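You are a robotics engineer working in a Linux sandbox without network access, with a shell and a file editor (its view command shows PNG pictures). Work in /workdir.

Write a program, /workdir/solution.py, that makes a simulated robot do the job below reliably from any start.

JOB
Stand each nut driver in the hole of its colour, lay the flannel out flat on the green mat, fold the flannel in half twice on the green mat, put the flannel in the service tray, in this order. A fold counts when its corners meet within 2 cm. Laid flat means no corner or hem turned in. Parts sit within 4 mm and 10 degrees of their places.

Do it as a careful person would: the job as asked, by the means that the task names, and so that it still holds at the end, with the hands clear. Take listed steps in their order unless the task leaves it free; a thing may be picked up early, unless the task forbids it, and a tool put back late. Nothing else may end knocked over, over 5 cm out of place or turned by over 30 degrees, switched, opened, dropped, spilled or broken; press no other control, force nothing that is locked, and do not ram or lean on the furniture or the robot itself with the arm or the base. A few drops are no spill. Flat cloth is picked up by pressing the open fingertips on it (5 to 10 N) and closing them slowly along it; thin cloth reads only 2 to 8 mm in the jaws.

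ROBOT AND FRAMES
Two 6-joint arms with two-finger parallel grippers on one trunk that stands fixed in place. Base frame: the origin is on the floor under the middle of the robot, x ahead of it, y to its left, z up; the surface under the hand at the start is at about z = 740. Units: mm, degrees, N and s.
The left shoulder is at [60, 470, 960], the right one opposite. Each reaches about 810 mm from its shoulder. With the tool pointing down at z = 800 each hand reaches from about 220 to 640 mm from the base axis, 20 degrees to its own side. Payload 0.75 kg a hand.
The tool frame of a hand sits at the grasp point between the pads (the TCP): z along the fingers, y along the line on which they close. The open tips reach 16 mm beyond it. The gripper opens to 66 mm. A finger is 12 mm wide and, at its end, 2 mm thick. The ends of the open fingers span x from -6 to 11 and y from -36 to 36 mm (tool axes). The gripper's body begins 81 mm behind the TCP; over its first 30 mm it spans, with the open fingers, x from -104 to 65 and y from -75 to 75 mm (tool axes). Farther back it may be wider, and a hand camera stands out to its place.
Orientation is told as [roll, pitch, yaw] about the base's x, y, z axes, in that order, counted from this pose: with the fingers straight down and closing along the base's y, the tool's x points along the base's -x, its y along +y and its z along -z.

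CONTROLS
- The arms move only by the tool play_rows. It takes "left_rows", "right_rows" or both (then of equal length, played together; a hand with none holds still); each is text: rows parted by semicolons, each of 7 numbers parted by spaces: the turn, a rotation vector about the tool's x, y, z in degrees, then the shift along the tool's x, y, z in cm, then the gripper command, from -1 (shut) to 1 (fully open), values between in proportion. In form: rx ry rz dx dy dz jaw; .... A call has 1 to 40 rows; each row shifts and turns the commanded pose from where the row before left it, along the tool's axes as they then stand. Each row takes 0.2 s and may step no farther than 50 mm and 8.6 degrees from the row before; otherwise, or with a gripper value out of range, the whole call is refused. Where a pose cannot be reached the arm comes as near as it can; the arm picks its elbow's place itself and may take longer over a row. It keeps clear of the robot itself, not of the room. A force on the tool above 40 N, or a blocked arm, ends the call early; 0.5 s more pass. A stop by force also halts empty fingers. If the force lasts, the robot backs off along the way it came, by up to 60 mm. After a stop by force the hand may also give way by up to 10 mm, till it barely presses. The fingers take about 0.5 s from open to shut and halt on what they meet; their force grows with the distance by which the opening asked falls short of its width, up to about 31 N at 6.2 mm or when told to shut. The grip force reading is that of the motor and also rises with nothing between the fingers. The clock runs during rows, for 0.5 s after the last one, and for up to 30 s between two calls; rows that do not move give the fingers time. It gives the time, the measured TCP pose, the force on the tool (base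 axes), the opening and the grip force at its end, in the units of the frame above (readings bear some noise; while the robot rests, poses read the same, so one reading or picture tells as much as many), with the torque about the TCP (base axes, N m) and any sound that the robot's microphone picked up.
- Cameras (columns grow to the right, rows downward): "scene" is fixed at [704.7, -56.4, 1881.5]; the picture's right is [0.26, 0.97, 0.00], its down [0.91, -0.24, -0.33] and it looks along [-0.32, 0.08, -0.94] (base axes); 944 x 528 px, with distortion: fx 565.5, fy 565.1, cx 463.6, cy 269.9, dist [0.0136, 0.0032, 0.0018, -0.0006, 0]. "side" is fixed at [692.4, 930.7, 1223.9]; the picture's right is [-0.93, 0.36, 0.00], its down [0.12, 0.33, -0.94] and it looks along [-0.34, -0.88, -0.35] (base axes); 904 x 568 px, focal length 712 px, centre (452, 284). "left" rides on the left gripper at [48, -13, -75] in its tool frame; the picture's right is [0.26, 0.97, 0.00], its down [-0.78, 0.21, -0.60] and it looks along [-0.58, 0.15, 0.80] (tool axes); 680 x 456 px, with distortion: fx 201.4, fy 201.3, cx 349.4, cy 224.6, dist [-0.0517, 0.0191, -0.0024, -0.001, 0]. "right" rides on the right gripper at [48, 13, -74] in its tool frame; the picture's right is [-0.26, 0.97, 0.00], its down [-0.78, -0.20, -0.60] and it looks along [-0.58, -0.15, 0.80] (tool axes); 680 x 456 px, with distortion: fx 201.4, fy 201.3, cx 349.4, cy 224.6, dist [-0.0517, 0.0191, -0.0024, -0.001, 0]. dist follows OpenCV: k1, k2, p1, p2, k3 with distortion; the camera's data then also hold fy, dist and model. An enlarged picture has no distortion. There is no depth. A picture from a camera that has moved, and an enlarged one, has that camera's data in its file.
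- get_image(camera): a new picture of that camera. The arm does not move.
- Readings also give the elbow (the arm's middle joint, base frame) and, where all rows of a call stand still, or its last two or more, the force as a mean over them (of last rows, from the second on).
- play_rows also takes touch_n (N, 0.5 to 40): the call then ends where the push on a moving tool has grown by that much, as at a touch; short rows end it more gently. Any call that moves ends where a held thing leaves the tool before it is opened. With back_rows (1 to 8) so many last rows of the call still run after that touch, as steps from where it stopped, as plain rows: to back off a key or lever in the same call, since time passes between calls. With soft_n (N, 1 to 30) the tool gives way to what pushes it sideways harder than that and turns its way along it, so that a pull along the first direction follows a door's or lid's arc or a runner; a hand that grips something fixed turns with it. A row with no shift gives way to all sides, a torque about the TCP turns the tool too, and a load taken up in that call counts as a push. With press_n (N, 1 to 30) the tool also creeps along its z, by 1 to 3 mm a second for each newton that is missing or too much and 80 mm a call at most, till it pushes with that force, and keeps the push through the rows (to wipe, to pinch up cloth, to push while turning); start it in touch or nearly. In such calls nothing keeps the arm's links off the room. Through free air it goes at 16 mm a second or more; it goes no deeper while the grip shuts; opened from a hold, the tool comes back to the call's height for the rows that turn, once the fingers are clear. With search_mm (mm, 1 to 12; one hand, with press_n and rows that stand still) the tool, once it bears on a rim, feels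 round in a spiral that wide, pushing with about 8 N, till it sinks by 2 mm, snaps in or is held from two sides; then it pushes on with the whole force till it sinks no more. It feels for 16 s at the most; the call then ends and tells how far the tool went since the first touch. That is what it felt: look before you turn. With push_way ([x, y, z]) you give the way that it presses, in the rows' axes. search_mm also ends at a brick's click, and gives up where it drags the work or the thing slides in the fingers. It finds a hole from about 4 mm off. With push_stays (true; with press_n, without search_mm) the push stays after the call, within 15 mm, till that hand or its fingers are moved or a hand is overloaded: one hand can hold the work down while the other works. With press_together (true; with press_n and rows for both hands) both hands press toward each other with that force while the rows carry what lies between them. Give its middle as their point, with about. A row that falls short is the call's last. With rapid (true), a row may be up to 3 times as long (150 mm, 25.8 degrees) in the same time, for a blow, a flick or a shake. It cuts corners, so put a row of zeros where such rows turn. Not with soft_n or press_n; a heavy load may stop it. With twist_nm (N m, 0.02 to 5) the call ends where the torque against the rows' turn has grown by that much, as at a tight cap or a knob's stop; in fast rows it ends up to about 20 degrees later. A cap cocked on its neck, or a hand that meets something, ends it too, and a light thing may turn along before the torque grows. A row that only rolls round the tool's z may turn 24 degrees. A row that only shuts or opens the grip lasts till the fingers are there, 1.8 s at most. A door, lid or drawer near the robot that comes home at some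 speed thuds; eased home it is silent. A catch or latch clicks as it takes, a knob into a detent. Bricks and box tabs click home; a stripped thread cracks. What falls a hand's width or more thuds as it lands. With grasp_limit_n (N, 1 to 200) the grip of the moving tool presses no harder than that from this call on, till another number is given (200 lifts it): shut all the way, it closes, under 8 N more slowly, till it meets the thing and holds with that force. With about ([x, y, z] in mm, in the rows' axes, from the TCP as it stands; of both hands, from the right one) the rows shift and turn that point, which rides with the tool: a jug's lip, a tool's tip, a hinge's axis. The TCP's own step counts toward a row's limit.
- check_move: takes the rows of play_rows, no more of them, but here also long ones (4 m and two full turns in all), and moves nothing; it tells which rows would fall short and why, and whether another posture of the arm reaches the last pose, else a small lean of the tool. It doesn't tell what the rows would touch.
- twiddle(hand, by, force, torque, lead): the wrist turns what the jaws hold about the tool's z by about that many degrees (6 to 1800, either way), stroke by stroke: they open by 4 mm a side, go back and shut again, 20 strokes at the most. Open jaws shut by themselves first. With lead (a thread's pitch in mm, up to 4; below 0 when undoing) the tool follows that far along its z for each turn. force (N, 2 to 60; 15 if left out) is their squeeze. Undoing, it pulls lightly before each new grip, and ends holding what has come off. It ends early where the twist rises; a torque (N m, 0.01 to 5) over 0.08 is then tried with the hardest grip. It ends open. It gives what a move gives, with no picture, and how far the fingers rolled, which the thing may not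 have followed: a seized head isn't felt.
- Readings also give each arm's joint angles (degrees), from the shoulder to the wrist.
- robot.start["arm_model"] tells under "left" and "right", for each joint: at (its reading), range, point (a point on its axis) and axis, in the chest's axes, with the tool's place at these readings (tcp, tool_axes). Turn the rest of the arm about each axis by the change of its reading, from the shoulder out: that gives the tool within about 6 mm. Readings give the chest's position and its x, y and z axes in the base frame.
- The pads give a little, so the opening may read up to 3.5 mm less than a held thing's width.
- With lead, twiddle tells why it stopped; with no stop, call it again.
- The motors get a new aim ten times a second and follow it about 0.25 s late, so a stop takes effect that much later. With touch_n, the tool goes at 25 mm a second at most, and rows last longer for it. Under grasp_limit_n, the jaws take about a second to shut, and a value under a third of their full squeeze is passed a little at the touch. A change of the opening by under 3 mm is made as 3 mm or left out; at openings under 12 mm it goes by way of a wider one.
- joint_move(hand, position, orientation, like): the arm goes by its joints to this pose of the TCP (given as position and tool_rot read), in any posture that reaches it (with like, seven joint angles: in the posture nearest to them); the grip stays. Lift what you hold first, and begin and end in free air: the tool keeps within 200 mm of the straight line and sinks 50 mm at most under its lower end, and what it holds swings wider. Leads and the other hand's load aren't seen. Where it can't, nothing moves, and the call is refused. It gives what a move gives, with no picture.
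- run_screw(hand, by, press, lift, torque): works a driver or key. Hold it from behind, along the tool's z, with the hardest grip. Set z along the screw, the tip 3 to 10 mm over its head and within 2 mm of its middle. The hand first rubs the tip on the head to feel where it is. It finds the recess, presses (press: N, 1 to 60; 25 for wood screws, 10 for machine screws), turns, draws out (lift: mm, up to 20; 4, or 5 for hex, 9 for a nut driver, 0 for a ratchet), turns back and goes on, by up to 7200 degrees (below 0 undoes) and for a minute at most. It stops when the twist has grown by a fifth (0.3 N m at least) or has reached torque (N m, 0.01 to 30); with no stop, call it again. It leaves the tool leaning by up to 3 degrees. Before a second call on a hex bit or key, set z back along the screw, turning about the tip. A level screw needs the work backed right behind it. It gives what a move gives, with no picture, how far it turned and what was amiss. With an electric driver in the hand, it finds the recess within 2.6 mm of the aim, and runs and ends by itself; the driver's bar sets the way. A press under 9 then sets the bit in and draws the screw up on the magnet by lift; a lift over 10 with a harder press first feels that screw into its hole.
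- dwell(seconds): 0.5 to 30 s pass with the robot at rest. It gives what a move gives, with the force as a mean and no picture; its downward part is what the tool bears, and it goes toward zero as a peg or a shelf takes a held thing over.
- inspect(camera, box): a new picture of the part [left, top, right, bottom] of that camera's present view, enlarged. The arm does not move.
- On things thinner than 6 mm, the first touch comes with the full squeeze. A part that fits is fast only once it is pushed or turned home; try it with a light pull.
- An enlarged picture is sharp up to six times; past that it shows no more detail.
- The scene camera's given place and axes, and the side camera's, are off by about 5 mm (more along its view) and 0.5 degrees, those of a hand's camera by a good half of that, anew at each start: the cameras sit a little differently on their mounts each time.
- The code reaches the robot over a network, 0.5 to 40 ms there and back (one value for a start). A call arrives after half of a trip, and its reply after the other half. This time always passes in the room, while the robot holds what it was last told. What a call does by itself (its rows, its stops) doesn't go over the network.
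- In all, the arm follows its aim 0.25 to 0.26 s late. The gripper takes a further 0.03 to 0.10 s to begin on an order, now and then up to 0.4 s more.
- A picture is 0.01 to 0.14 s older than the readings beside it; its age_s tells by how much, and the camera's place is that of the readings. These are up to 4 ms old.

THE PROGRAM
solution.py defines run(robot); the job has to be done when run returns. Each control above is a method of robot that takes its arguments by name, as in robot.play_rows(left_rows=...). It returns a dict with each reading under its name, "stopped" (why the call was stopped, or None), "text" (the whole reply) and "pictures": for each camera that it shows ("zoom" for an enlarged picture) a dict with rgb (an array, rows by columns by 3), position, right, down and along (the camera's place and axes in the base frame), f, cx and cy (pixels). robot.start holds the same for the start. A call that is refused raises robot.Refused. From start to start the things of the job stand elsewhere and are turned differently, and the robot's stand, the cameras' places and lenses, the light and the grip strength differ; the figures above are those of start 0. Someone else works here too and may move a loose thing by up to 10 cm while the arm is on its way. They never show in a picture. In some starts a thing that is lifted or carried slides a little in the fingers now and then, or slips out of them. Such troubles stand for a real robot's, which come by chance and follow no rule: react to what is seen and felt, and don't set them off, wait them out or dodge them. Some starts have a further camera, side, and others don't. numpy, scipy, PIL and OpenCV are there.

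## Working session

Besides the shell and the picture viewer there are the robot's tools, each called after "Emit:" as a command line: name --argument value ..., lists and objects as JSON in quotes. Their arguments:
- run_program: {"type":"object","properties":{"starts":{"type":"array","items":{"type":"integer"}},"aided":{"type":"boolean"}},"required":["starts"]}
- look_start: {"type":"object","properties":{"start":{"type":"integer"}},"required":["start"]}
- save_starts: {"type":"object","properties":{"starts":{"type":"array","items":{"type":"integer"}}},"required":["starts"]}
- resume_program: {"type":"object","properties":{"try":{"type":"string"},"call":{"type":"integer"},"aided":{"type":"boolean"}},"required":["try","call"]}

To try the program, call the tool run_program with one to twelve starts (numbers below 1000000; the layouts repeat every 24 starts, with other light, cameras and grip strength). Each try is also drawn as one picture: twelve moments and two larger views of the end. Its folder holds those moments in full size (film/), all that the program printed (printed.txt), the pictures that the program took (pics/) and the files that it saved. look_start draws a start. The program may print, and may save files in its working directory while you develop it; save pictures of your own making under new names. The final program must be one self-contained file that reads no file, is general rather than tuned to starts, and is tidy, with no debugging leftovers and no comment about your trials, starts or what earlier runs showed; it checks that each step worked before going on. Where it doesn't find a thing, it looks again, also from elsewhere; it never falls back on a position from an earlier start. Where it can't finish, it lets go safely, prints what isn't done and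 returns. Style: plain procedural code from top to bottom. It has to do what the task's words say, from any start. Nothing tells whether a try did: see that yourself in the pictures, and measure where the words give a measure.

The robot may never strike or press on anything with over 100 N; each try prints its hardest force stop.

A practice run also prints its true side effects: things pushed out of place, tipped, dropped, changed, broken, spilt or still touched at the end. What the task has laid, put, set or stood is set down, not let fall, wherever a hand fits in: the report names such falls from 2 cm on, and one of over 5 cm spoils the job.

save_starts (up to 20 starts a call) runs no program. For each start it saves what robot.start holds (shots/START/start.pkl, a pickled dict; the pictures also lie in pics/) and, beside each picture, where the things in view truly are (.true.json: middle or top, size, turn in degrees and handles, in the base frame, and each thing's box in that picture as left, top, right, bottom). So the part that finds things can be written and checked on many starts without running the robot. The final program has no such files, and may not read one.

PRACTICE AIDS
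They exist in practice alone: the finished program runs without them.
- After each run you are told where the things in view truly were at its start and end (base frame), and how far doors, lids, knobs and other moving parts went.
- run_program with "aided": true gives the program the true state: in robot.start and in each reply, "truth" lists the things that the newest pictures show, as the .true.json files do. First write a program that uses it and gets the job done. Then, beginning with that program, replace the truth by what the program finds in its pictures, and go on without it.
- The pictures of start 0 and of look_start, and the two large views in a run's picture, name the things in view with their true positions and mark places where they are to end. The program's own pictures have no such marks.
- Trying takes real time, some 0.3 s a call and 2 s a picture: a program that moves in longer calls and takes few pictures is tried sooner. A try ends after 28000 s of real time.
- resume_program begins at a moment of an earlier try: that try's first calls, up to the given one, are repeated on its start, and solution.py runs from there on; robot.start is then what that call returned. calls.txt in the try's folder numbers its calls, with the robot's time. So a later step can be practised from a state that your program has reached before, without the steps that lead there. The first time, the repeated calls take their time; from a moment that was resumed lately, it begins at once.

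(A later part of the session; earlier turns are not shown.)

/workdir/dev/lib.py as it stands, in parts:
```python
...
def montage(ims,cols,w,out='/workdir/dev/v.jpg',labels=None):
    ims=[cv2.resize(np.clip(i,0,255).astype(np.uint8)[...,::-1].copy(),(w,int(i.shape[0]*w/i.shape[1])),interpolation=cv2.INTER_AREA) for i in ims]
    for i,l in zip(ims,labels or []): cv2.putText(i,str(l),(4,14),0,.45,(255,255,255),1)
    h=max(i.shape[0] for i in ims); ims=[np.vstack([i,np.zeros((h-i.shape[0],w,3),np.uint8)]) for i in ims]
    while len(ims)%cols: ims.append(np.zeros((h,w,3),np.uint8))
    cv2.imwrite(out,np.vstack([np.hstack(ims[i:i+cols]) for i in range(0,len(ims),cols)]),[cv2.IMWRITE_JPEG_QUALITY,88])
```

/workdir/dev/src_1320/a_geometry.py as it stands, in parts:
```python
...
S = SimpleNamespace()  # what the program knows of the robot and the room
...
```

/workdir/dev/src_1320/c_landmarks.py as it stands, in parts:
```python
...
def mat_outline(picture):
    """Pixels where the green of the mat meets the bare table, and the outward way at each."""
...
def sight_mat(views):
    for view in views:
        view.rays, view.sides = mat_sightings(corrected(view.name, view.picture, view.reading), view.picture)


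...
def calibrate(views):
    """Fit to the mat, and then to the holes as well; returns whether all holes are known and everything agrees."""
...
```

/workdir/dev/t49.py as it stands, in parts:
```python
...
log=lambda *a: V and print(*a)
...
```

View /workdir/dev/v.jpg

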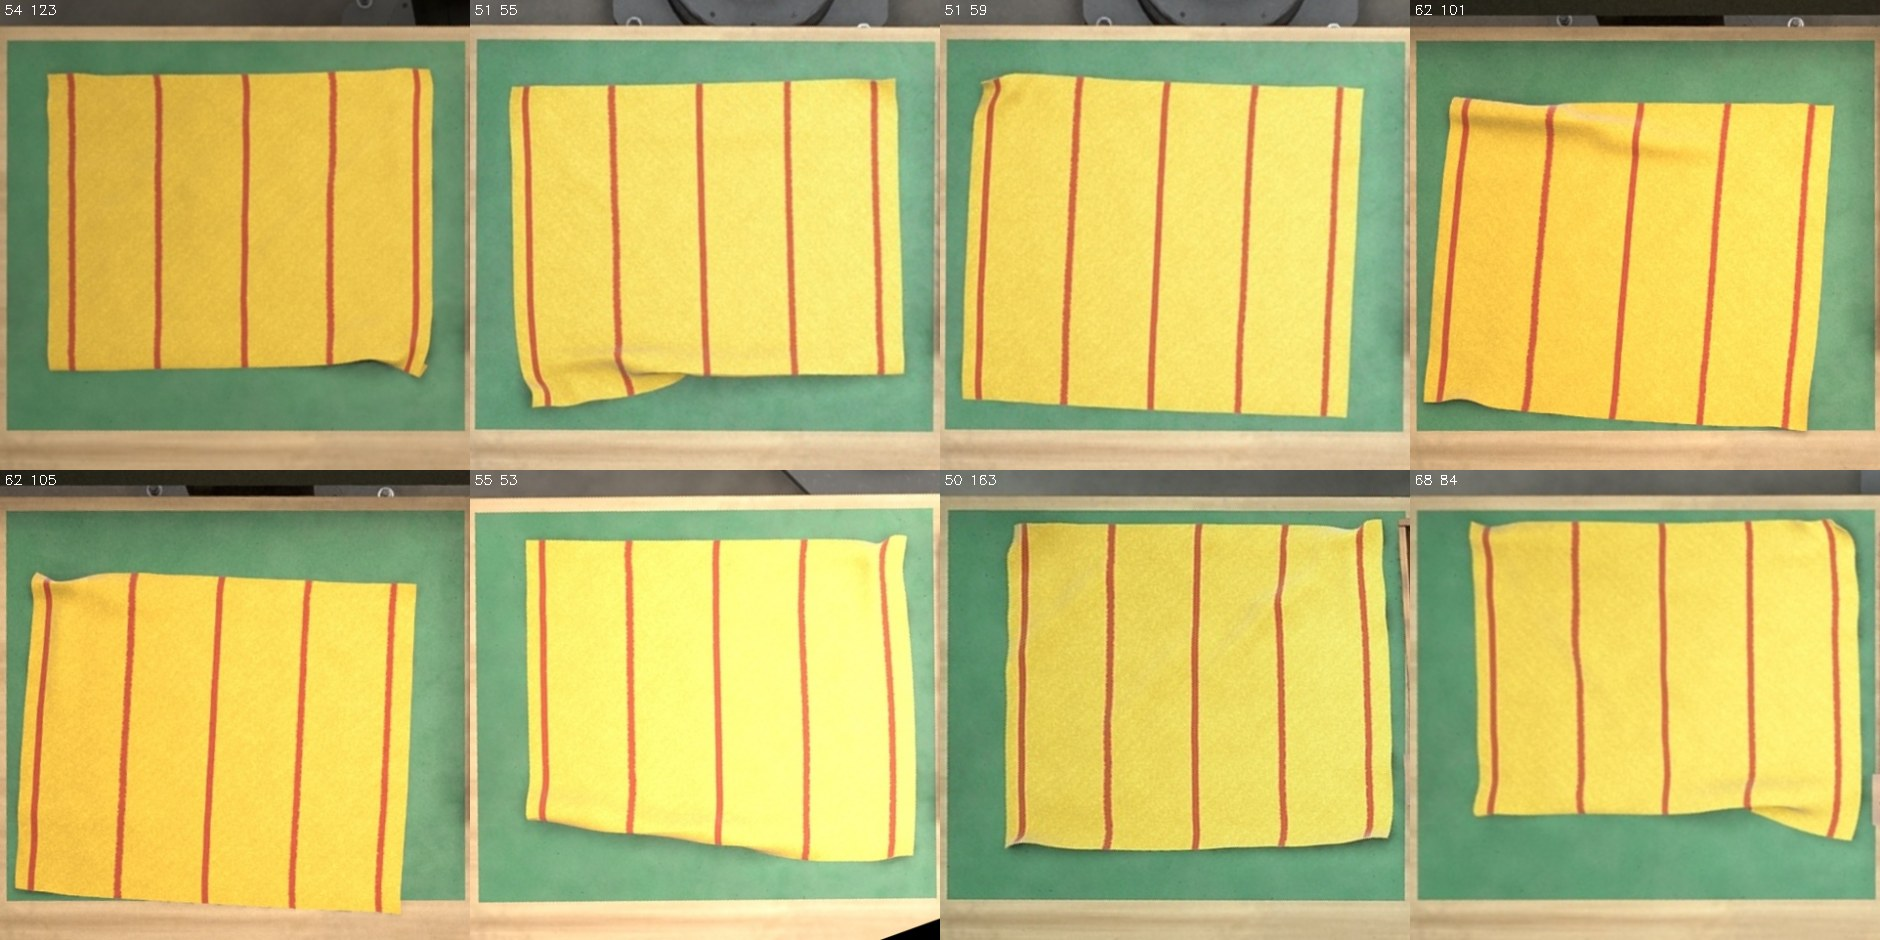

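```bash
cd /workdir; ls -d runs/07[4-9]* runs/08[0-2]* | tr '\n' ' '; echo; for r in runs/075_start*; do echo $r; grep -av "pic c" $r/log.txt | cut -c1-230 | tail -50; done | head -90; ls runs/075_start*/ | head -30
```

```text
runs/074_start11 runs/074_start12 runs/074_start13 runs/074_start29 runs/074_start31 runs/074_start38 runs/074_start4 runs/074_start42 runs/074_start44 runs/074_start8 runs/075_start31 runs/076_start31 runs/077_start31 runs/078_start31 runs/079_start1 runs/080_start1 runs/081_start1 runs/082_start1 
runs/075_start31
[ 451  428.8] n1  | l [451.9 -29.3 767.8] e[ -1.2   1.5 -12.2] q[-50  58  52  -9  51  38] F[  8 -10  -2] w44.0 g0 | r [ 472.3 -379.5  779.4] e[ 0.8  0.4 -0.6] q[ 14  27 107  -2  42 -77] F[3 1 3] w44.2 g0 
[ 451  429.6] n1  | l [451.  -28.5 771.1] e[-2.   2.2 -8.9] q[-50  57  52  -9  51  38] F[  8 -10  -4] w44.0 g0 
[ 452  430.3] n1  | l [453.4 -30.8 779.2] e[ 0.3 -0.1 -0.8] q[-50  56  52  -9  51  38] F[ 11 -12  -4] w44.0 g0 
[ 455  432.1] n6  | l [455.  -32.2 743.4] e[ 1.9 -1.5 -0.6] q[-50  60  51 -10  48  38] F[-9 12  6] w44.1 g0 | r [ 472.1 -379.7  743.3] e[ 0.6  0.3 -0.7] q[ 14  32 107  -2  37 -77] F[3 1 4] w44.2 g0 
[ 465  435.6] n15 {'press_n': 7.0} | l [480.  -43.3 742.2] e[  5.  -14.6  -1.8] q[-50  63  48  -4  43  36] F[-9  9 10] w2.7 g4 | r [ 501.2 -377.9  741. ] e[ 7.8  0.3 -3. ] q[ 13  33 107  -5  29 -76] F[-2 -1 11] w2.3 g33 
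GRIP [('left', -84, 20, array([453.1, -30.7]), array([480. , -43.3, 742.2]), 2.7), ('right', 94, 0, array([ 471.5, -380. ]), array([ 501.2, -377.9,  741. ]), 2.3)]
[ 470  437.1] n5  | l [475.6 -37.3 753.3] e[ -4.4   6.  -26.9] q[-50  60  52  -5  42  37] F[ 0 -1 -4] w2.7 g4 | r [ 496.5 -378.2  766.8] e[ -4.7  -0.3 -12.2] q[ 13  29 108  -4  32 -76] F[ 0  0 -6] w2.2 g33 
[ 471  437.9] n0 {'joints': 1} | l [476.  -37.8 753.8] e[ -3.9   5.4 -26.4] q[-50  60  52  -5  42  37] F[ 2 -2 -2] w2.7 g4 
[ 473  438.6] n0 {'joints': 1} | r [ 496.6 -377.2  767.5] e[ -4.6   0.7 -11.5] q[ 14  29 108  -4  32 -76] F[-3 -2 -2] w2.2 g33 
HELD sweep [(2.7, 4), (2.2, 32)]
[ 483  442.2] n15  | l [ 500.2   24.4 1086.9] e[  0.8   1.3 -14.1] q[-46  32  42   1  67  41] F[ 12 -13   5] w2.7 g4 | r [ 501.1 -297.5 1097.3] e[-0.1  1.2 -3.7] q[ 22  28  39  -1 111 -66] F[-12  -6  -8] w2.3 g33 
[ 484  442.9] n1  | l [ 500.1   24.2 1086.6] e[  0.7   1.1 -14.4] q[-46  32  42   1  67  41] F[  9 -10   3] w2.7 g3 | r [ 502.1 -312.6 1095.8] e[ 0.9 -0.9 -5.2] q[ 20  27  41  -1 111 -67] F[15  7  8] w2.3 g33 
[ 487  443.7] n1  | l [ 499.7   24.4 1086.5] e[  0.2   1.3 -14.5] q[-46  32  42   1  67  41] F[ 1 -2 -2] w2.7 g4 | r [ 500.9 -322.3 1097.8] e[-0.4  2.3 -3.2] q[ 19  28  39  -1 114 -68] F[-14  -4  -8] w2.3 g33 
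[ 489  444.4] n1  | l [ 498.2   22.6 1086.9] e[ -1.2  -0.5 -14.1] q[-47  32  42   0  67  41] F[ 4 -6  0] w2.8 g5 | r [ 501.5 -330.3 1095.2] e[ 0.1  7.3 -5.8] q[ 18  27  41  -1 113 -70] F[15  8  7] w2.3 g33 
[ 490  445.2] n1  | l [ 494.4   18.7 1087.3] e[ -5.   -4.4 -13.7] q[-47  32  42   0  67  41] F[ 4 -8  0] w2.8 g4 | r [ 500.5 -338.6 1095.8] e[-1.  12.1 -5.2] q[ 17  26  43   0 112 -72] F[14  9  7] w2.3 g33 
SPAN 357.4161497662987
STATE hung t 445.2
FLING far 128.0 near -159.23461558007114 side 198.95440420911203 span 357.4161497662987
[ 499  447.8] n10  | l [ 716.3   24.2 1082.8] e[-1.1 -0.1  1.8] q[-35  53  37   4   1  49] F[-12  11  -1] w2.8 g4 | r [ 718.8 -330.9 1075.5] e[-0.5  2.2 -5.5] q[ 13  38  39  -2  59 -75] F[2 1 4] w2.1 g33 
[ 503  449.5] n6  | l [ 716.7   24.3 1083.8] e[-0.7  0.   2.8] q[-35  53  36   4   1  49] F[-11  10   0] w2.8 g3 | r [ 719.5 -331.4 1074.7] e[ 0.1  1.7 -6.3] q[ 13  38  39  -2  59 -75] F[2 2 4] w2.1 g33 
[ 510  451.7] n8  | l [665.7  21.5 962.3] e[ -1.7  -2.5 -18.7] q[-38  49  66  -8 -23  61] F[11 -8 -6] w2.8 g4 | r [ 669.6 -332.   972.6] e[ 0.3  1.4 -8.4] q[ 14  27  78  -4  33 -72] F[12  2  0] w2.1 g33 
[ 519  454.7] n10  | l [577.6  24.  895.2] e[-2.6  0.5 -4.8] q[-42  52  42   0  54  48] F[ 3 -3  0] w2.7 g4 | r [ 581.3 -329.2  890.4] e[-0.8  4.7 -9.6] q[ 16  43  53  -1  86 -73] F[17  4  1] w2.2 g33 
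TRUTH [[574, -353, 891], [572, 41, 895], [743, 39, 741], [739, -339, 741]] {'top_z': 909.0, 'lies_open': 0.51}
cloth share 0.48 [(581, -320, 98, 0.3), (621, -354, 90, 0.53), (755, -332, 94, 0.88), (759, 42, 93, 1.0), (620, 46, 106, 0.86), (575, -2, 99, 0.3)]
FLING 30 [(14.0, 0), (36.0, 0), (36.0, 0), (14, 0), (0, 10), (0, 45), (25, 75), (50, 100)] hang [ 15  43 -12  36] touch [24  1 21  1] laid [24  1 20  1] hand [-140   24  155]
[ 529  458.0] n13  | l [ 716.2   24.2 1082.3] e[-1.3 -0.1  1.3] q[-35  53  36   3   2  52] F[-12  11  -2] w2.7 g4 | r [ 718.3 -331.2 1075.3] e[-1.1  1.9 -5.7] q[ 13  38  38  -2  60 -75] F[3 2 4] w2.1 g33 
[ 534  459.7] n6  | l [ 716.2   24.  1083.2] e[-1.3 -0.3  2.2] q[-35  53  36   3   2  53] F[-12  10  -2] w2.7 g4 | r [ 720.5 -331.7 1066.4] e[  1.1   1.5 -14.6] q[ 13  39  39  -2  59 -75] F[8 3 3] w2.1 g33 
[ 541  461.7] n7  | l [674.1  21.4 960.2] e[ -3.3  -2.7 -20.8] q[-37  51  63  -6 -21  61] F[12 -8 -4] w2.7 g4 | r [ 679.6 -330.9  972.4] e[ 0.3  2.5 -8.6] q[ 14  29  74  -3  34 -73] F[12  2  1] w2.1 g33 
[ 550  464.6] n11  | l [579.   23.6 897.3] e[-1.2  0.1 -2.7] q[-42  52  41   1  54  49] F[ 6 -6  0] w2.7 g4 | r [ 581.1 -329.5  890.2] e[-1.1  4.4 -9.8] q[ 16  43  53   0  86 -73] F[17  5 -1] w2.2 g33 
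TRUTH [[574, -354, 891], [574, 40, 897], [706, 40, 741], [704, -341, 741]] {'top_z': 911.0, 'lies_open': 0.46}
cloth share 0.42 [(580, -319, 95, 0.28), (620, -353, 93, 0.59), (735, -337, 100, 0.7), (736, 44, 101, 1.0), (621, 48, 112, 0.83), (575, -5, 99, 0.29)]
FLING 30 [(14.0, 0), (36.0, 0), (36.0, 0), (14, 5), (0, 40), (10, 70), (40, 100)] hang [ 4 47  0 27] touch [-10  10 -15  10] laid [-12   1 -14   1] hand [-139   23  157]
[ 560  467.9] n13  | l [ 716.7   23.6 1082.5] e[-0.7 -0.7  1.5] q[-35  53  36   5   2  52] F[-12  12   0] w2.7 g4 | r [ 718.5 -332.  1071.9] e[-0.9  1.1 -9.1] q[ 13  38  38  -2  60 -75] F[-4  1  0] w2.1 g33 
[ 564  469.6] n6  | l [ 716.9   23.4 1084. ] e[-0.6 -0.9  3. ] q[-35  53  36   5   2  52] F[-11  11  -1] w2.7 g4 | r [ 719.1 -332.8 1069.8] e[ -0.3   0.3 -11.2] q[ 12  39  38  -2  60 -75] F[-7  0  0] w2.1 g32 
[ 571  472.0] n9  | l [666.4  22.2 961.5] e[ -1.1  -1.8 -19.5] q[-38  49  66  -8 -23  64] F[12 -8 -6] w2.7 g4 | r [ 671.3 -332.7  970.5] e[  1.9   0.7 -10.5] q[ 14  27  77  -3  32 -73] F[12  3 -1] w2.1 g33 
[ 576  473.2] n10  | l [650.6  20.7 955.4] e[70.4 -2.9 55.4] q[-38  45  64 -19  -1  74] F[ 1 -2 -4] w2.7 g3 | r [ 650.8 -333.1  958.1] e[68.7  0.8 58.1] q[ 14  34  60  -2  61 -74] F[-13  -3  -3] w2.1 g33 fell short
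      TEXT left hand out of reach, approached as far as the arm can: row 3 (row 3: the arm can't take that pose from this posture; short by 3.0 mm and 3.0 degrees) left joints allow a turn about the tool's z of: [140.0, -360.0] ri
[ 579  474.8] n0 {'joints': 1} | l [642.4  22.8 951.5] e[62.2 -0.7 51.5] q[-38  45  59  -3  14  59] F[-1  1 -4] w2.7 g4 
[ 580  475.7] n0 {'joints': 1} | r [ 644.1 -331.4  954. ] e[61.9  2.5 54. ] q[ 14  38  52  -1  71 -74] F[-14  -4  -4] w2.1 g34 
[ 584  477.4] n6  | l [579.7  25.  896. ] e[-0.5  1.5 -4. ] q[-41  52  41   0  54  52] F[ 8 -7  1] w2.7 g4 | r [ 581.7 -329.1  891.4] e[-0.4  4.8 -8.6] q[ 16  44  52  -1  86 -73] F[16  4  0] w2.2 g33 
TRUTH [[574, -353, 892], [576, 42, 895], [752, 38, 741], [749, -339, 741]] {'top_z': 909.0, 'lies_open': 0.55}
cloth share 0.51 [(581, -319, 99, 0.29), (624, -358, 77, 0.65), (765, -327, 87, 0.91), (768, 42, 94, 1.0), (620, 46, 122, 0.44), (578, -7, 91, 0.3)]
FLING 30 [(14.0, 0), (36.0, 0), (36.0, 0), (14, 0), (0, 0), (0, 10), (0, 45), (25, 75), (50, 100)] hang [ 0 49  0 31] touch [29  1 47  1] laid [33  1 30  1] hand [-138   25  155]
[ 592  480.7] n13  | l [ 716.2   24.5 1080.7] e[-1.3  0.2 -0.3] q[-35  53  37   5   1  54] F[-12  11  -1] w2.7 g4 | r [ 717.3 -331.9 1070.2] e[ -2.1   1.2 -10.8] q[ 13  38  39  -1  59 -76] F[-7 -1 -1] w2.0 g33 
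[ 595  482.4] n6  | l [ 716.3   24.5 1081.8] e[-1.1  0.2  0.8] q[-35  53  37   5   1  54] F[-10  11  -1] w2.7 g4 | r [ 718.1 -332.2 1070.5] e[ -1.2   0.9 -10.5] q[ 13  38  39  -1  59 -76] F[-4  0  0] w2.0 g33 
[ 606  487.0] n19  | l [664.3  24.  964.2] e[ -3.1  -0.  -16.8] q[-38  49  67  -7 -23  66] F[11 -8 -4] w2.7 g4 | r [ 669.  -331.9  972.2] e[-0.4  1.4 -8.8] q[ 14  26  78  -4  32 -73] F[12  4  0] w2.0 g33 
[ 614  489.9] n10  | l [579.8  24.4 894.7] e[-0.4  0.8 -5.3] q[-42  52  41   1  54  54] F[ 8 -8  1] w2.8 g4 | r [ 581.  -330.3  891.1] e[-1.2  3.6 -8.9] q[ 16  43  53  -1  86 -73] F[16  5  0] w2.0 g33 
TRUTH [[574, -355, 892], [577, 41, 894], [753, 37, 741], [742, -353, 741]] {'top_z': 908.0, 'lies_open': 0.57}
cloth share 0.53 [(580, -320, 98, 0.28), (620, -357, 82, 0.54), (760, -353, 92, 0.89), (768, 41, 93, 1.0), (623, 45, 121, 0.39), (578, -8, 89, 0.3)]
FLING 30 [(30, 0), (70, 0), (90, 0), (90, 0), (90, 0), (90, 0), (90, 0), (90, 0), (90, 0), (90, 0), (90, 0), (90, 0), (45, 0), (0, 5), (0, 45), (25, 75), (50, 100)] hang [-2 46 -4 32] touch [42  1 37  1] laid [34  1 23  1] hand [-
c055_scenez.pkl
c056_scenez.pkl
c057_scenez.pkl
c058_scenez.pkl
c059_scenez.pkl
c060_scenez.pkl
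calls.txt
film
film.png
hung.pkl
log.txt
pics
printed.txt
s056_445_side.jpg
s056_452_side.jpg
s057_462_side.jpg
s058_472_side.jpg
s059_487_side.jpg
solution.py
v055.jpg
v057.jpg
v058.jpg
v059.jpg
v060.jpg
```

```bash
cd /workdir; cat src/c_landmarks.py; cat dev/t49.py; sed -n 1,60p src/a_geometry.py
```

```text
# ---------------------------------------------------------------- the mat and the holes

COLOURS = ("black", "blue", "green", "yellow", "orange", "red")
MAT_SIDES = np.array([[1.0, 0.0], [0.0, 1.0], [-1.0, 0.0], [0.0, -1.0]])


def is_green(rgb):
    shade = tint(rgb)
    return (shade[..., 0] < -0.12) & (shade[..., 1] < -0.05) & (rgb[..., 1] > 30)


def mat_outline(picture):
    """Pixels where the green of the mat meets the bare table, and the outward way at each."""
    image = picture["rgb"].astype(np.float32)
    green = is_green(cv2.GaussianBlur(image, (0, 0), 1.0)).astype(np.uint8)
    green = cv2.morphologyEx(green, cv2.MORPH_OPEN, np.ones((7, 7), np.uint8))
    contours = [c[::5, 0] for c in cv2.findContours(green, cv2.RETR_EXTERNAL, cv2.CHAIN_APPROX_NONE)[0]
                if cv2.contourArea(c) > 1200]
    if not contours:
        return np.zeros((0, 2)), np.zeros((0, 2))
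    pixels = np.vstack(contours).astype(float)
    slope = np.gradient(cv2.GaussianBlur(green.astype(np.float32), (0, 0), 3.0))
    outward = -unit(sample(np.dstack(slope[::-1]), pixels))
    steps = np.arange(-4.0, 4.1, 0.5)
    for _ in range(2):
        profile = sample(image, pixels[:, None] + steps[:, None] * outward[:, None])
        inner, outer = profile[:, :3].mean(1), profile[:, -3:].mean(1)
        rise = outer[:, 0] - inner[:, 0]
        share = (profile[..., 0] - inner[:, :1]) / np.maximum(rise, 1.0)[:, None]
        pixels = pixels + np.clip(4.25 - 0.5 * share.sum(1), -3, 3)[:, None] * outward
    shade = tint(outer)
    good = (is_green(inner) & (rise > 30) & (outer[:, 1] > inner[:, 1])
            & (shade[:, 0] > -0.05) & (shade[:, 0] < 0.4) & (shade[:, 1] > -0.62))
    return pixels[good], outward[good]


def find_mat(camera):
    """The mat's frame (x, y, yaw), with its short side along the frame's x."""
    pixels, outward = mat_outline(camera)
    if len(pixels) < 40:
        return None
    places, ways = outline_on_table(camera, pixels, outward)
    near = (length(places) < 1300) & (places[:, 0] > 0)
    places, ways = places[near], ways[near]
    yaw = np.degrees(np.angle(np.sum((ways[:, 0] + 1j * ways[:, 1]) ** 4))) / 4
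    best = (0, None)
    for turn in (yaw, wrap(yaw + 90, 180)):
        local, normal = to_frame(np.array([0, 0, turn]), places), to_frame(np.array([0, 0, turn]), ways)
        middle, votes = np.zeros(2), 0
        for i in (0, 1):
            side = np.abs(normal[:, i]) > 0.9
            guesses = local[side, i] - np.sign(normal[side, i]) * MAT_HALF[i]
            if len(guesses) == 0:
                return None
            support = (np.abs(guesses[:, None] - guesses) < 12).sum(1)
            middle[i] = np.median(guesses[np.abs(guesses - guesses[support.argmax()]) < 12])
            votes += support.max()
        if votes > best[0]:
            best = (votes, np.r_[about_z(turn)[:2, :2] @ middle, turn])
    return best[1] if best[0] > 40 else None


def outline_on_table(camera, pixels, outward):
    along = outward[:, ::-1] * [-1, 1]
    places, beside, beyond = (meet_level(camera["position"], sight_lines(camera, p), TABLE_Z)[:, :2]
                              for p in (pixels, pixels + along, pixels + outward))
    ways = unit(beside - places)[:, ::-1] * [-1, 1]
    return places, ways * np.sign(np.sum(ways * (beyond - places), 1))[:, None]


def mat_sightings(camera, picture):
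    """Sight lines of the uncorrected picture to the mat's sides, with the side of each."""
    pixels, outward = mat_outline(picture)
    if len(pixels) < 5:
        return np.zeros((0, 3)), np.zeros(0, int)
    places, ways = outline_on_table(camera, pixels, outward)
    match = to_frame(np.array([0, 0, S.mat[2]]), ways) @ MAT_SIDES.T
    side = match.argmax(1)
    miss = np.sum(to_frame(S.mat, places) * MAT_SIDES[side], 1) - MAT_HALF[side % 2]
    good = (match.max(1) > 0.93) & (np.abs(miss) < 0.3 * length(at_height(places, TABLE_Z) - camera["position"]))
    if S.tray is not None:
        rays = sight_lines(camera, pixels)
        for z in (TABLE_Z + 30, RAIL_Z):
            good &= ~within(S.tray, TRAY_OUTSIDE, meet_level(camera["position"], rays, z), 6)
    return sight_lines(picture, pixels)[good], side[good]


def band_mean(view, inner, outer):
    """Mean colour and its scatter in a ring round each cell of a top view."""
    radius = np.hypot(*np.mgrid[-outer:outer + 1, -outer:outer + 1])
    kernel = ((radius >= inner) & (radius <= outer)).astype(np.float32)
    kernel /= kernel.sum()
    mean = cv2.filter2D(view, -1, kernel)
    scatter = cv2.filter2D(view * view, -1, kernel) - mean * mean
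    return mean, np.sqrt(np.maximum(scatter.sum(-1), 0))


def ring_middle(camera, guess):
    """The middle of a coloured ring from its outer edge, or None where too little is seen."""
    middle = np.array(guess[:2], float)
    spokes = direction(np.arange(0, 360, 7.5)).T
    radii = np.arange(RING_RADIUS - 5, RING_RADIUS + 5.1, 0.5)
    image = camera["rgb"].astype(np.float32)
    for _ in range(3):
        points = at_height(middle + radii[:, None] * spokes[:, None], RAIL_Z)
        profile = sample(image, project(camera, points))
        inner, outer = profile[:, :4].mean(1), profile[:, -4:].mean(1)
        paint, wood = np.median(inner, 0), np.median(outer, 0)
        contrast = length(paint - wood)
        good = ((length(inner - paint) < 0.5 * contrast) & (length(outer - wood) < 0.6 * contrast)
                & in_picture(camera, points).all(1))
        if good.sum() < 22 or contrast < 20:
            return None
        span = inner - outer
        share = np.sum((profile - outer[:, None]) * span[:, None], -1) / (length(span)[:, None] ** 2 + 1)
        edge = radii[0] - 0.25 + 0.5 * np.clip(share, -0.1, 1.1).sum(1)
        fit = least_squares(lambda x: np.r_[spokes[good] @ x[:2] + x[2] - edge[good], x[2] - RING_RADIUS],
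                            [0, 0, RING_RADIUS], loss="soft_l1", f_scale=0.4)
        middle += fit.x[:2]
    return middle if abs(fit.x[2] - RING_RADIUS) < 1.5 and np.median(np.abs(fit.fun)) < 0.7 else None


def find_rings(camera, centre, half):
    """The rings round empty holes near a place: a list of (middle, hue counted from purple, brightness against the wood)."""
    view, places, _ = top_view(camera, centre, np.add(half, 24), RAIL_Z)
    core, _ = band_mean(view, 0, 3)
    paint, mottle = band_mean(view, 9, 13)
    wood, grain = band_mean(view, 19, 22)
    score = np.minimum(length(paint - wood), 2 * length(paint - core)) / (mottle + 0.5 * grain + 10)
    score[(core.max(-1) > 0.85 * paint.max(-1)) | (wood[..., 0] < wood[..., 2])] = 0
    peaks = np.argwhere((score == ndimage.maximum_filter(score, 31)) & (score > 0.6))
    rings = []
    for i, j in sorted(peaks, key=lambda ij: -score[tuple(ij)])[:12]:
        middle = ring_middle(camera, places[i, j])
        if middle is not None:
            hue = cv2.cvtColor(paint[i:i + 1, j:j + 1], cv2.COLOR_RGB2HSV)[0, 0, 0]
            rings.append((middle, (hue + 60) % 360, paint[i, j].max() / wood[i, j].max()))
    return rings


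def in_one_row(places):
    """Which of these places stand in the best row with the holes' pitch."""
    rows = [np.zeros(len(places), bool)]
    for a in places:
        for b in places:
            if 0.8 < length(b - a) / HOLE_PITCH < 2.2:
                local = to_frame(np.r_[a, heading(b - a)], places)
                rows.append((np.abs(local[:, 1]) < 10) & (np.abs(wrap(local[:, 0], HOLE_PITCH)) < 13))
    return max(rows, key=np.sum)


def tray_frame(places):
    """The tray's frame from its row of holes; its x points away from the robot."""
    middle = np.mean(places, 0)
    out = across(np.linalg.svd(places - middle)[2][0])
    return np.r_[middle, heading(out if out @ middle > 0 else -out)]


# ---------------------------------------------------------------- calibration

def fit_model(views):
    """Fit the arms' models, the cameras' mounts, the mat and the holes to all sightings; returns whether they agree."""
    names = list(S.holes)
    arm = np.r_[1.2, 0.6, 0.6, 3.0, 2.0, 3.0, [4.0] * 3, [0.4] * 2, [3.0] * 3, [0.3] * 3]
    spread = np.r_[arm, arm, [6.0] * 3, [0.5] * 3]

    def unpack(x):
        model = {"left": x[0:11], "right": x[17:28]}
        mount = {"left": x[11:17], "right": x[28:34], "scene": x[34:40]}
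        return model, mount, x[40:43], dict(zip(names, x[43:].reshape(-1, 2)))

    def misses(x, scale):
        model, mount, mat, holes = unpack(x)
        normals = MAT_SIDES @ about_z(mat[2])[:2, :2].T
        anchors = at_height(mat[:2] + normals * np.tile(MAT_HALF, 2)[:, None], TABLE_Z)
        runs = at_height(normals[:, ::-1] * [-1, 1], 0)
        out = []
        for view in views:
            rotation, shift = camera_error(view.name, view.reading, model.get(view.name), mount[view.name])
            eye = rotation @ view.picture["position"] + shift
            planes = unit(np.cross(anchors - eye, runs))[view.sides]
            sharpness = 200.0 if view.name in HANDS else 500.0
            out.append(sharpness * np.sum(planes * (view.rays @ rotation.T), 1))
            for colour, ray in view.rings.items():
                out.append(3 * sharpness * (unit(at_height(holes[colour], RAIL_Z) - eye) - rotation @ ray))
        out = np.concatenate(out)
        return np.r_[0.6 * x[:40] / spread, np.sign(out) * scale * np.sqrt(np.log1p((out / scale) ** 2))]

    x = np.r_[S.model["left"], S.mount["left"], S.model["right"], S.mount["right"], S.mount["scene"],
              S.mat, np.ravel([S.holes[name] for name in names])]
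    for scale in (3.0, 1.0):
        fit = least_squares(misses, x, x_scale="jac", max_nfev=25, ftol=1e-4, args=(scale,))
        x = fit.x
    S.model, S.mount, S.mat, S.holes = unpack(x)
    log("fit", np.median(np.abs(fit.fun)), np.abs(x[:40] / spread).max(), np.abs(x[:40] / spread).argmax())  # DEV
    return np.median(np.abs(fit.fun)) < 0.6 and np.abs(x[:40] / spread).max() < 5


def sight_mat(views):
    for view in views:
        view.rays, view.sides = mat_sightings(corrected(view.name, view.picture, view.reading), view.picture)


def sight_holes(views):
    """Find the rings in all views, and name the holes: the darkest is black, the others follow the rainbow."""
    holes = []
    for view in views:
        view.rings = {}
        camera = corrected(view.name, view.picture, view.reading)
        if length(at_height(S.tray, RAIL_Z) - camera["position"]) > 2.5 * camera["f"] and view.name in HANDS:
            continue
        for middle, hue, brightness in find_rings(camera, S.tray, 200):
            seen = SimpleNamespace(view=view, values=np.r_[middle, hue, brightness],
                                   ray=sight_lines(view.picture, project(camera, at_height(middle, RAIL_Z)))[0])
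            same = [hole for hole in holes if length(hole[0].values[:2] - middle) < 24]
            same[0].append(seen) if same else holes.append([seen])
    holes = sorted(holes, key=len, reverse=True)
    usual = np.array([np.median([seen.values for seen in hole], 0) for hole in holes]).reshape(-1, 4)
    kept = np.flatnonzero(in_one_row(usual[:, :2]))[:len(COLOURS)]
    S.holes = {}
    if len(kept) == len(COLOURS):
        usual[kept[usual[kept, 3].argmin()], 2] = 360
        log("shades", usual[kept].tolist() and usual[kept][np.argsort(usual[kept, 1]), 2:].T * [[1], [100]], "scatter", max(length(seen.values[:2] - usual[i, :2]) for i in kept for seen in holes[i]))  # DEV
        for i, colour in zip(kept[np.argsort(-usual[kept, 2])], COLOURS):
            S.holes[colour] = usual[i, :2]
            for seen in holes[i]:
                seen.view.rings[colour] = seen.ray


def calibrate(views):
    """Fit to the mat, and then to the holes as well; returns whether all holes are known and everything agrees."""
    sight_mat(views)
    fit_model(views)
    for _ in range(2):
        sight_mat(views)
        sight_holes(views)
        agree = fit_model(views)
    return agree and bool(S.holes)
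# replay the survey offline: t49.py RUN starts...
exec(open('/workdir/dev/lib.py').read())
def pic(f):
    d=json.load(open(f[:-4]+'.json')); d={k:(np.array(v,float) if isinstance(v,list) else v) for k,v in d.items()}; d['rgb']=np.ascontiguousarray(cv2.imread(f)[...,::-1]); return d
log=lambda *a: V and print(*a)
V=os.environ.get('V')
for s in sys.argv[2:]:
    d=f'/workdir/runs/{sys.argv[1]}_start{s}/'; st=pickle.load(open(glob.glob(d+'after0.pkl')[0] if os.path.exists(d+'after0.pkl') else d+'surveyed.pkl','rb')); vars(S).update(st); old=dict(S.holes)
    S.model={h:np.zeros(11) for h in HANDS}; S.mount={n:np.zeros(6) for n in HANDS+('scene',)}; S.holes={}
    fs=sorted(glob.glob(d+'pics/*.png'),key=lambda f:int(os.path.basename(f).split('_')[0])); fs=[f for f in fs if not os.path.basename(f).startswith('000')]; fs=fs[:[i for i,f in enumerate(fs) if 'zoom' in f][0]]
    cam=pic(fs[0]); S.tray=None; S.mat=find_mat(cam); rings=np.array([r[0] for r in find_rings(cam,[550,0],(400,750))]); S.tray=tray_frame(rings[in_one_row(rings)]); views=[]
    for f in fs[1:]:
        n=f[:-4].split('_')[-1]; p=pic(f); q=None
        if n!='scene':
            L=S.lens[n]; R=np.array([p['right'],p['down'],p['along']]).T@np.array([L['right'],L['down'],L['along']]); u,_,vt=np.linalg.svd(R); R=u@vt; pos=p['position']-R@L['position']
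            q=max(postures(n,pos,R,TCP,-20),key=lambda q:q[4])
        views.append(SimpleNamespace(name=n,picture=p,reading=q,rings={}))
    t0=time.time(); res=calibrate(views) if 'calibrate' in globals() else None
    if res is None:
        sight_mat(views); fit_model(views); log(S.model,S.mount,[(v.name[0],np.bincount(v.sides,minlength=4).tolist()) for v in views]); sight_mat(views); sight_holes(views); res=fit_model(views)
    print(s,res,'%.0fs'%(time.time()-t0),'order',''.join(c[:3]+' ' for c in sorted(S.holes,key=lambda c:S.holes[c][1])),'vs old %.1f'%length(np.mean(list(S.holes.values()),0)-np.mean(list(old.values()),0)),'mounts',S.mount['left'][:3],S.mount['right'][:3],'rings',sum(len(v.rings) for v in views))
"""Stand six nut drivers in their holes, then spread, fold and stow a flannel.

Units are mm, degrees and N in the robot's base frame. A pose is a pair (position, axes).
"""
import re
import time, pickle  # DEV
from types import SimpleNamespace

import cv2
import numpy as np
from scipy import ndimage
from scipy.optimize import least_squares
from scipy.spatial.transform import Rotation

HANDS = ("left", "right")
UP = np.array([0.0, 0.0, 1.0])
FINGERS_DOWN = np.diag([-1.0, 1.0, -1.0])

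# The arms.
SHOULDER = {"left": np.array([60.0, 470.0, 960.0]), "right": np.array([60.0, -470.0, 960.0])}
JOINT_SIGN = {"left": np.array([-1, 1, 1, -1, 1, -1]), "right": np.ones(6)}
JOINT_LOW = np.array([-170.0, -100.0, 22.0, -171.0, -101.0, -171.0])
JOINT_HIGH = np.array([170.0, 68.6, 172.0, 171.0, 122.0, 171.0])
UPPER_ARM, FOREARM, WRIST = np.array([59.5, 0.0, 300.0]), 300.0, 199.75
TIP = np.array([5.0, 0.0, 16.0])  # between the fingertips, in the tool's axes
FULLY_OPEN = 66.0

# The workplace. The tray's x runs from its near wall to its rail, from the row of holes.
TABLE_Z = 740.0
MAT_HALF = np.array([200.0, 235.0])
RAIL_Z, TRAY_FLOOR_Z = 798.0, 746.0
TRAY_OUTSIDE = ((-267.0, -165.0), (25.0, 165.0))
TRAY_INSIDE = ((-259.0, -157.0), (-25.0, 157.0))
HOLE_PITCH, RING_RADIUS = 52.0, 16.0

S = SimpleNamespace()  # what the program knows of the robot and the room


class Trouble(Exception):
    """A step could not be carried out."""


# ---------------------------------------------------------------- geometry

def unit(v):
    v = np.asarray(v, float)
    return v / (np.linalg.norm(v, axis=-1, keepdims=True) + 1e-12)


def length(v):
    return np.linalg.norm(v, axis=-1)


def at_height(xy, z):
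    xy = np.asarray(xy, float)[..., :2]
    return np.concatenate([xy, np.full(xy.shape[:-1] + (1,), float(z))], -1)


def heading(v):
    return np.degrees(np.arctan2(v[1], v[0]))
```

```bash
cd /workdir; cat > dev/t50.py <<'E'
src=open('/workdir/dev/t49.py').read()
src=src.replace("t0=time.time(); res=calibrate(views)","sight_mat(views); log([(v.name[0],np.bincount(v.sides,minlength=4).tolist()) for v in views]); t0=time.time(); res=calibrate(views); log([(v.name[0],np.bincount(v.sides,minlength=4).tolist(),len(v.rings)) for v in views], S.model, S.mount); res=res")
exec(src)
E
V=1 python3 dev/t50.py 091 66 58 2>&1 | cut -c1-900
python3 - <<'E'
exec(open('/workdir/dev/lib.py').read())
d='/workdir/runs/091_start66/'
fs=sorted(glob.glob(d+'pics/*left.png'),key=lambda f:int(os.path.basename(f).split('_')[0]))[1:10]
ims=[]
for f in fs:
    im=np.ascontiguousarray(cv2.imread(f)[...,::-1]); p,o=mat_outline({'rgb':im})
    for q in p: cv2.circle(im,tuple(q.round().astype(int).tolist()),2,(255,0,255),-1)
    ims.append(im)
montage(ims,3,560)
E
```

```text
[('s', [31, 5, 29, 25]), ('l', [3, 0, 0, 0]), ('l', [27, 1, 28, 3]), ('l', [3, 0, 19, 0]), ('l', [34, 0, 0, 0]), ('l', [10, 0, 1, 3]), ('l', [0, 0, 0, 0]), ('l', [39, 0, 0, 0]), ('l', [5, 0, 0, 0]), ('l', [5, 0, 0, 0]), ('r', [20, 5, 33, 50]), ('r', [42, 0, 11, 61]), ('r', [33, 11, 46, 23]), ('r', [42, 14, 21, 0]), ('r', [29, 6, 58, 19]), ('r', [39, 15, 39, 0]), ('r', [29, 17, 0, 9]), ('r', [20, 0, 41, 30])]
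fit 0.09800844203741416 11.965258039070662 12
shades [[360.  279.6 185.4 146.9 104.1  66.2]
 [ 43.1 112.6 103.7 115.8 128.1 127.6]] scatter 20.590369137238277
fit 0.10418287904075593 6.153277111571496 7
shades [[360.  278.8 185.8 119.8  90.6  64.6]
 [ 40.2 118.8 104.  122.3 129.5 120.3]] scatter 15.114880933314918
fit 0.10940035093980716 6.0984292095649835 7
[('s', [31, 5, 29, 25], 5), ('l', [7, 0, 0, 0], 6), ('l', [31, 27, 28, 3], 0), ('l', [5, 0, 19, 0], 3), ('l', [34, 14, 0, 0], 4), ('l', [12, 0, 0, 3], 4), ('l', [18, 2, 0, 0], 3), ('l', [43, 22, 0, 0], 5), ('l', [5, 6, 0, 0], 6), ('l', [5, 0, 0, 0], 5), ('r', [20, 5, 33, 52], 0), ('r', [41, 0, 11, 62], 0), ('r', [33, 11, 46, 23], 0), ('r', [42, 14, 21, 0], 5), ('r', [30, 7, 59, 19], 0), ('r', [40, 15, 39, 0], 0), ('r', [29, 1, 0, 9], 4), ('r', [20, 0, 41, 30], 1)] {'left': array([ -0.4,  -0.7,   0.3,  -0.9,  -4.7,  -1.3,  -4.1, -24.4,  -3.7,   0.2,   0.2]), 'right': array([-1.9, -0.4, -0.4,  4.1,  1.5,  1.1,  4.1, 20.4, -0. ,  0.2,  0.6])} {'left': array([-2.4, -3.8, -2.3, -0. , -0.3,  0. ]), 'right': array([ 1.8, -0.6, -1.6, -0.3, -0.2,  0. ]), 'scene': array([ 0.1,  8.9, -1. ,  0.3, -0. , -1. ])}
66 False 17s order bla blu gre yel ora red  vs old 19.1 mounts [-2.4 -3.8 -2.3] [ 1.8 -0.6 -1.6] rings 51
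[('s', [55, 10, 45, 43]), ('l', [0, 0, 0, 0]), ('l', [9, 1, 12, 0]), ('l', [0, 0, 11, 0]), ('l', [23, 0, 0, 0]), ('l', [11, 0, 6, 0]), ('l', [0, 0, 0, 0]), ('l', [23, 0, 0, 0]), ('l', [0, 0, 0, 0]), ('l', [0, 0, 1, 0]), ('r', [29, 5, 45, 47]), ('r', [35, 0, 7, 63]), ('r', [39, 0, 33, 24]), ('r', [44, 15, 0, 0]), ('r', [32, 6, 68, 20]), ('r', [43, 2, 15, 0]), ('r', [38, 0, 0, 4]), ('r', [11, 0, 0, 23]), ('r', [18, 2, 19, 4])]
fit 0.09477495794010228 1.8962786839397658 29
shades [[360.  276.1 188.  119.   99.4  62. ]
 [ 36.7 113.1 105.4 111.2 111.4 108.1]] scatter 9.85422327075927
fit 0.12431899380782988 2.671003804604819 13
shades [[360.  276.1 188.2 119.2  99.4  61.9]
 [ 37.5 113.1 105.4 110.8 111.1 108.2]] scatter 2.9179788117668704
fit 0.12615404039647463 2.6871065010442265 13
[('s', [55, 10, 45, 43], 6), ('l', [0, 0, 0, 0], 6), ('l', [9, 1, 12, 0], 3), ('l', [0, 0, 11, 0], 4), ('l', [24, 0, 0, 0], 4), ('l', [11, 0, 5, 0], 0), ('l', [0, 0, 0, 0], 3), ('l', [23, 0, 0, 0], 4), ('l', [0, 0, 0, 0], 3), ('l', [0, 0, 0, 0], 5), ('r', [29, 5, 45, 47], 0), ('r', [35, 0, 7, 63], 0), ('r', [39, 0, 32, 24], 0), ('r', [44, 13, 0, 0], 3), ('r', [32, 6, 68, 20], 0), ('r', [43, 2, 15, 0], 6), ('r', [38, 0, 0, 4], 4), ('r', [11, 0, 0, 23], 4), ('r', [18, 0, 19, 4], 4)] {'left': array([-1.3, -0.2, -0.4,  4.5,  0.7, -2.3,  1.3, -2.5,  1.6,  0.4,  0.5]), 'right': array([ 0.9,  0.3, -0.2, -2.7, -0.7,  3.2, -1.4,  1.3,  2.2, -0.1, -0. ])} {'left': array([ 4.7,  0.9, -8.1,  0.1, -0. , -0. ]), 'right': array([-0.9,  5.2,  4.8,  0.4, -0.1, -0. ]), 'scene': array([ 0.4,  2.7, 10.3,  0.1, -0.1,  0.2])}
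58 True 11s order bla blu gre yel ora red  vs old 0.2 mounts [ 4.7  0.9 -8.1] [-0.9  5.2  4.8] rings 59
```

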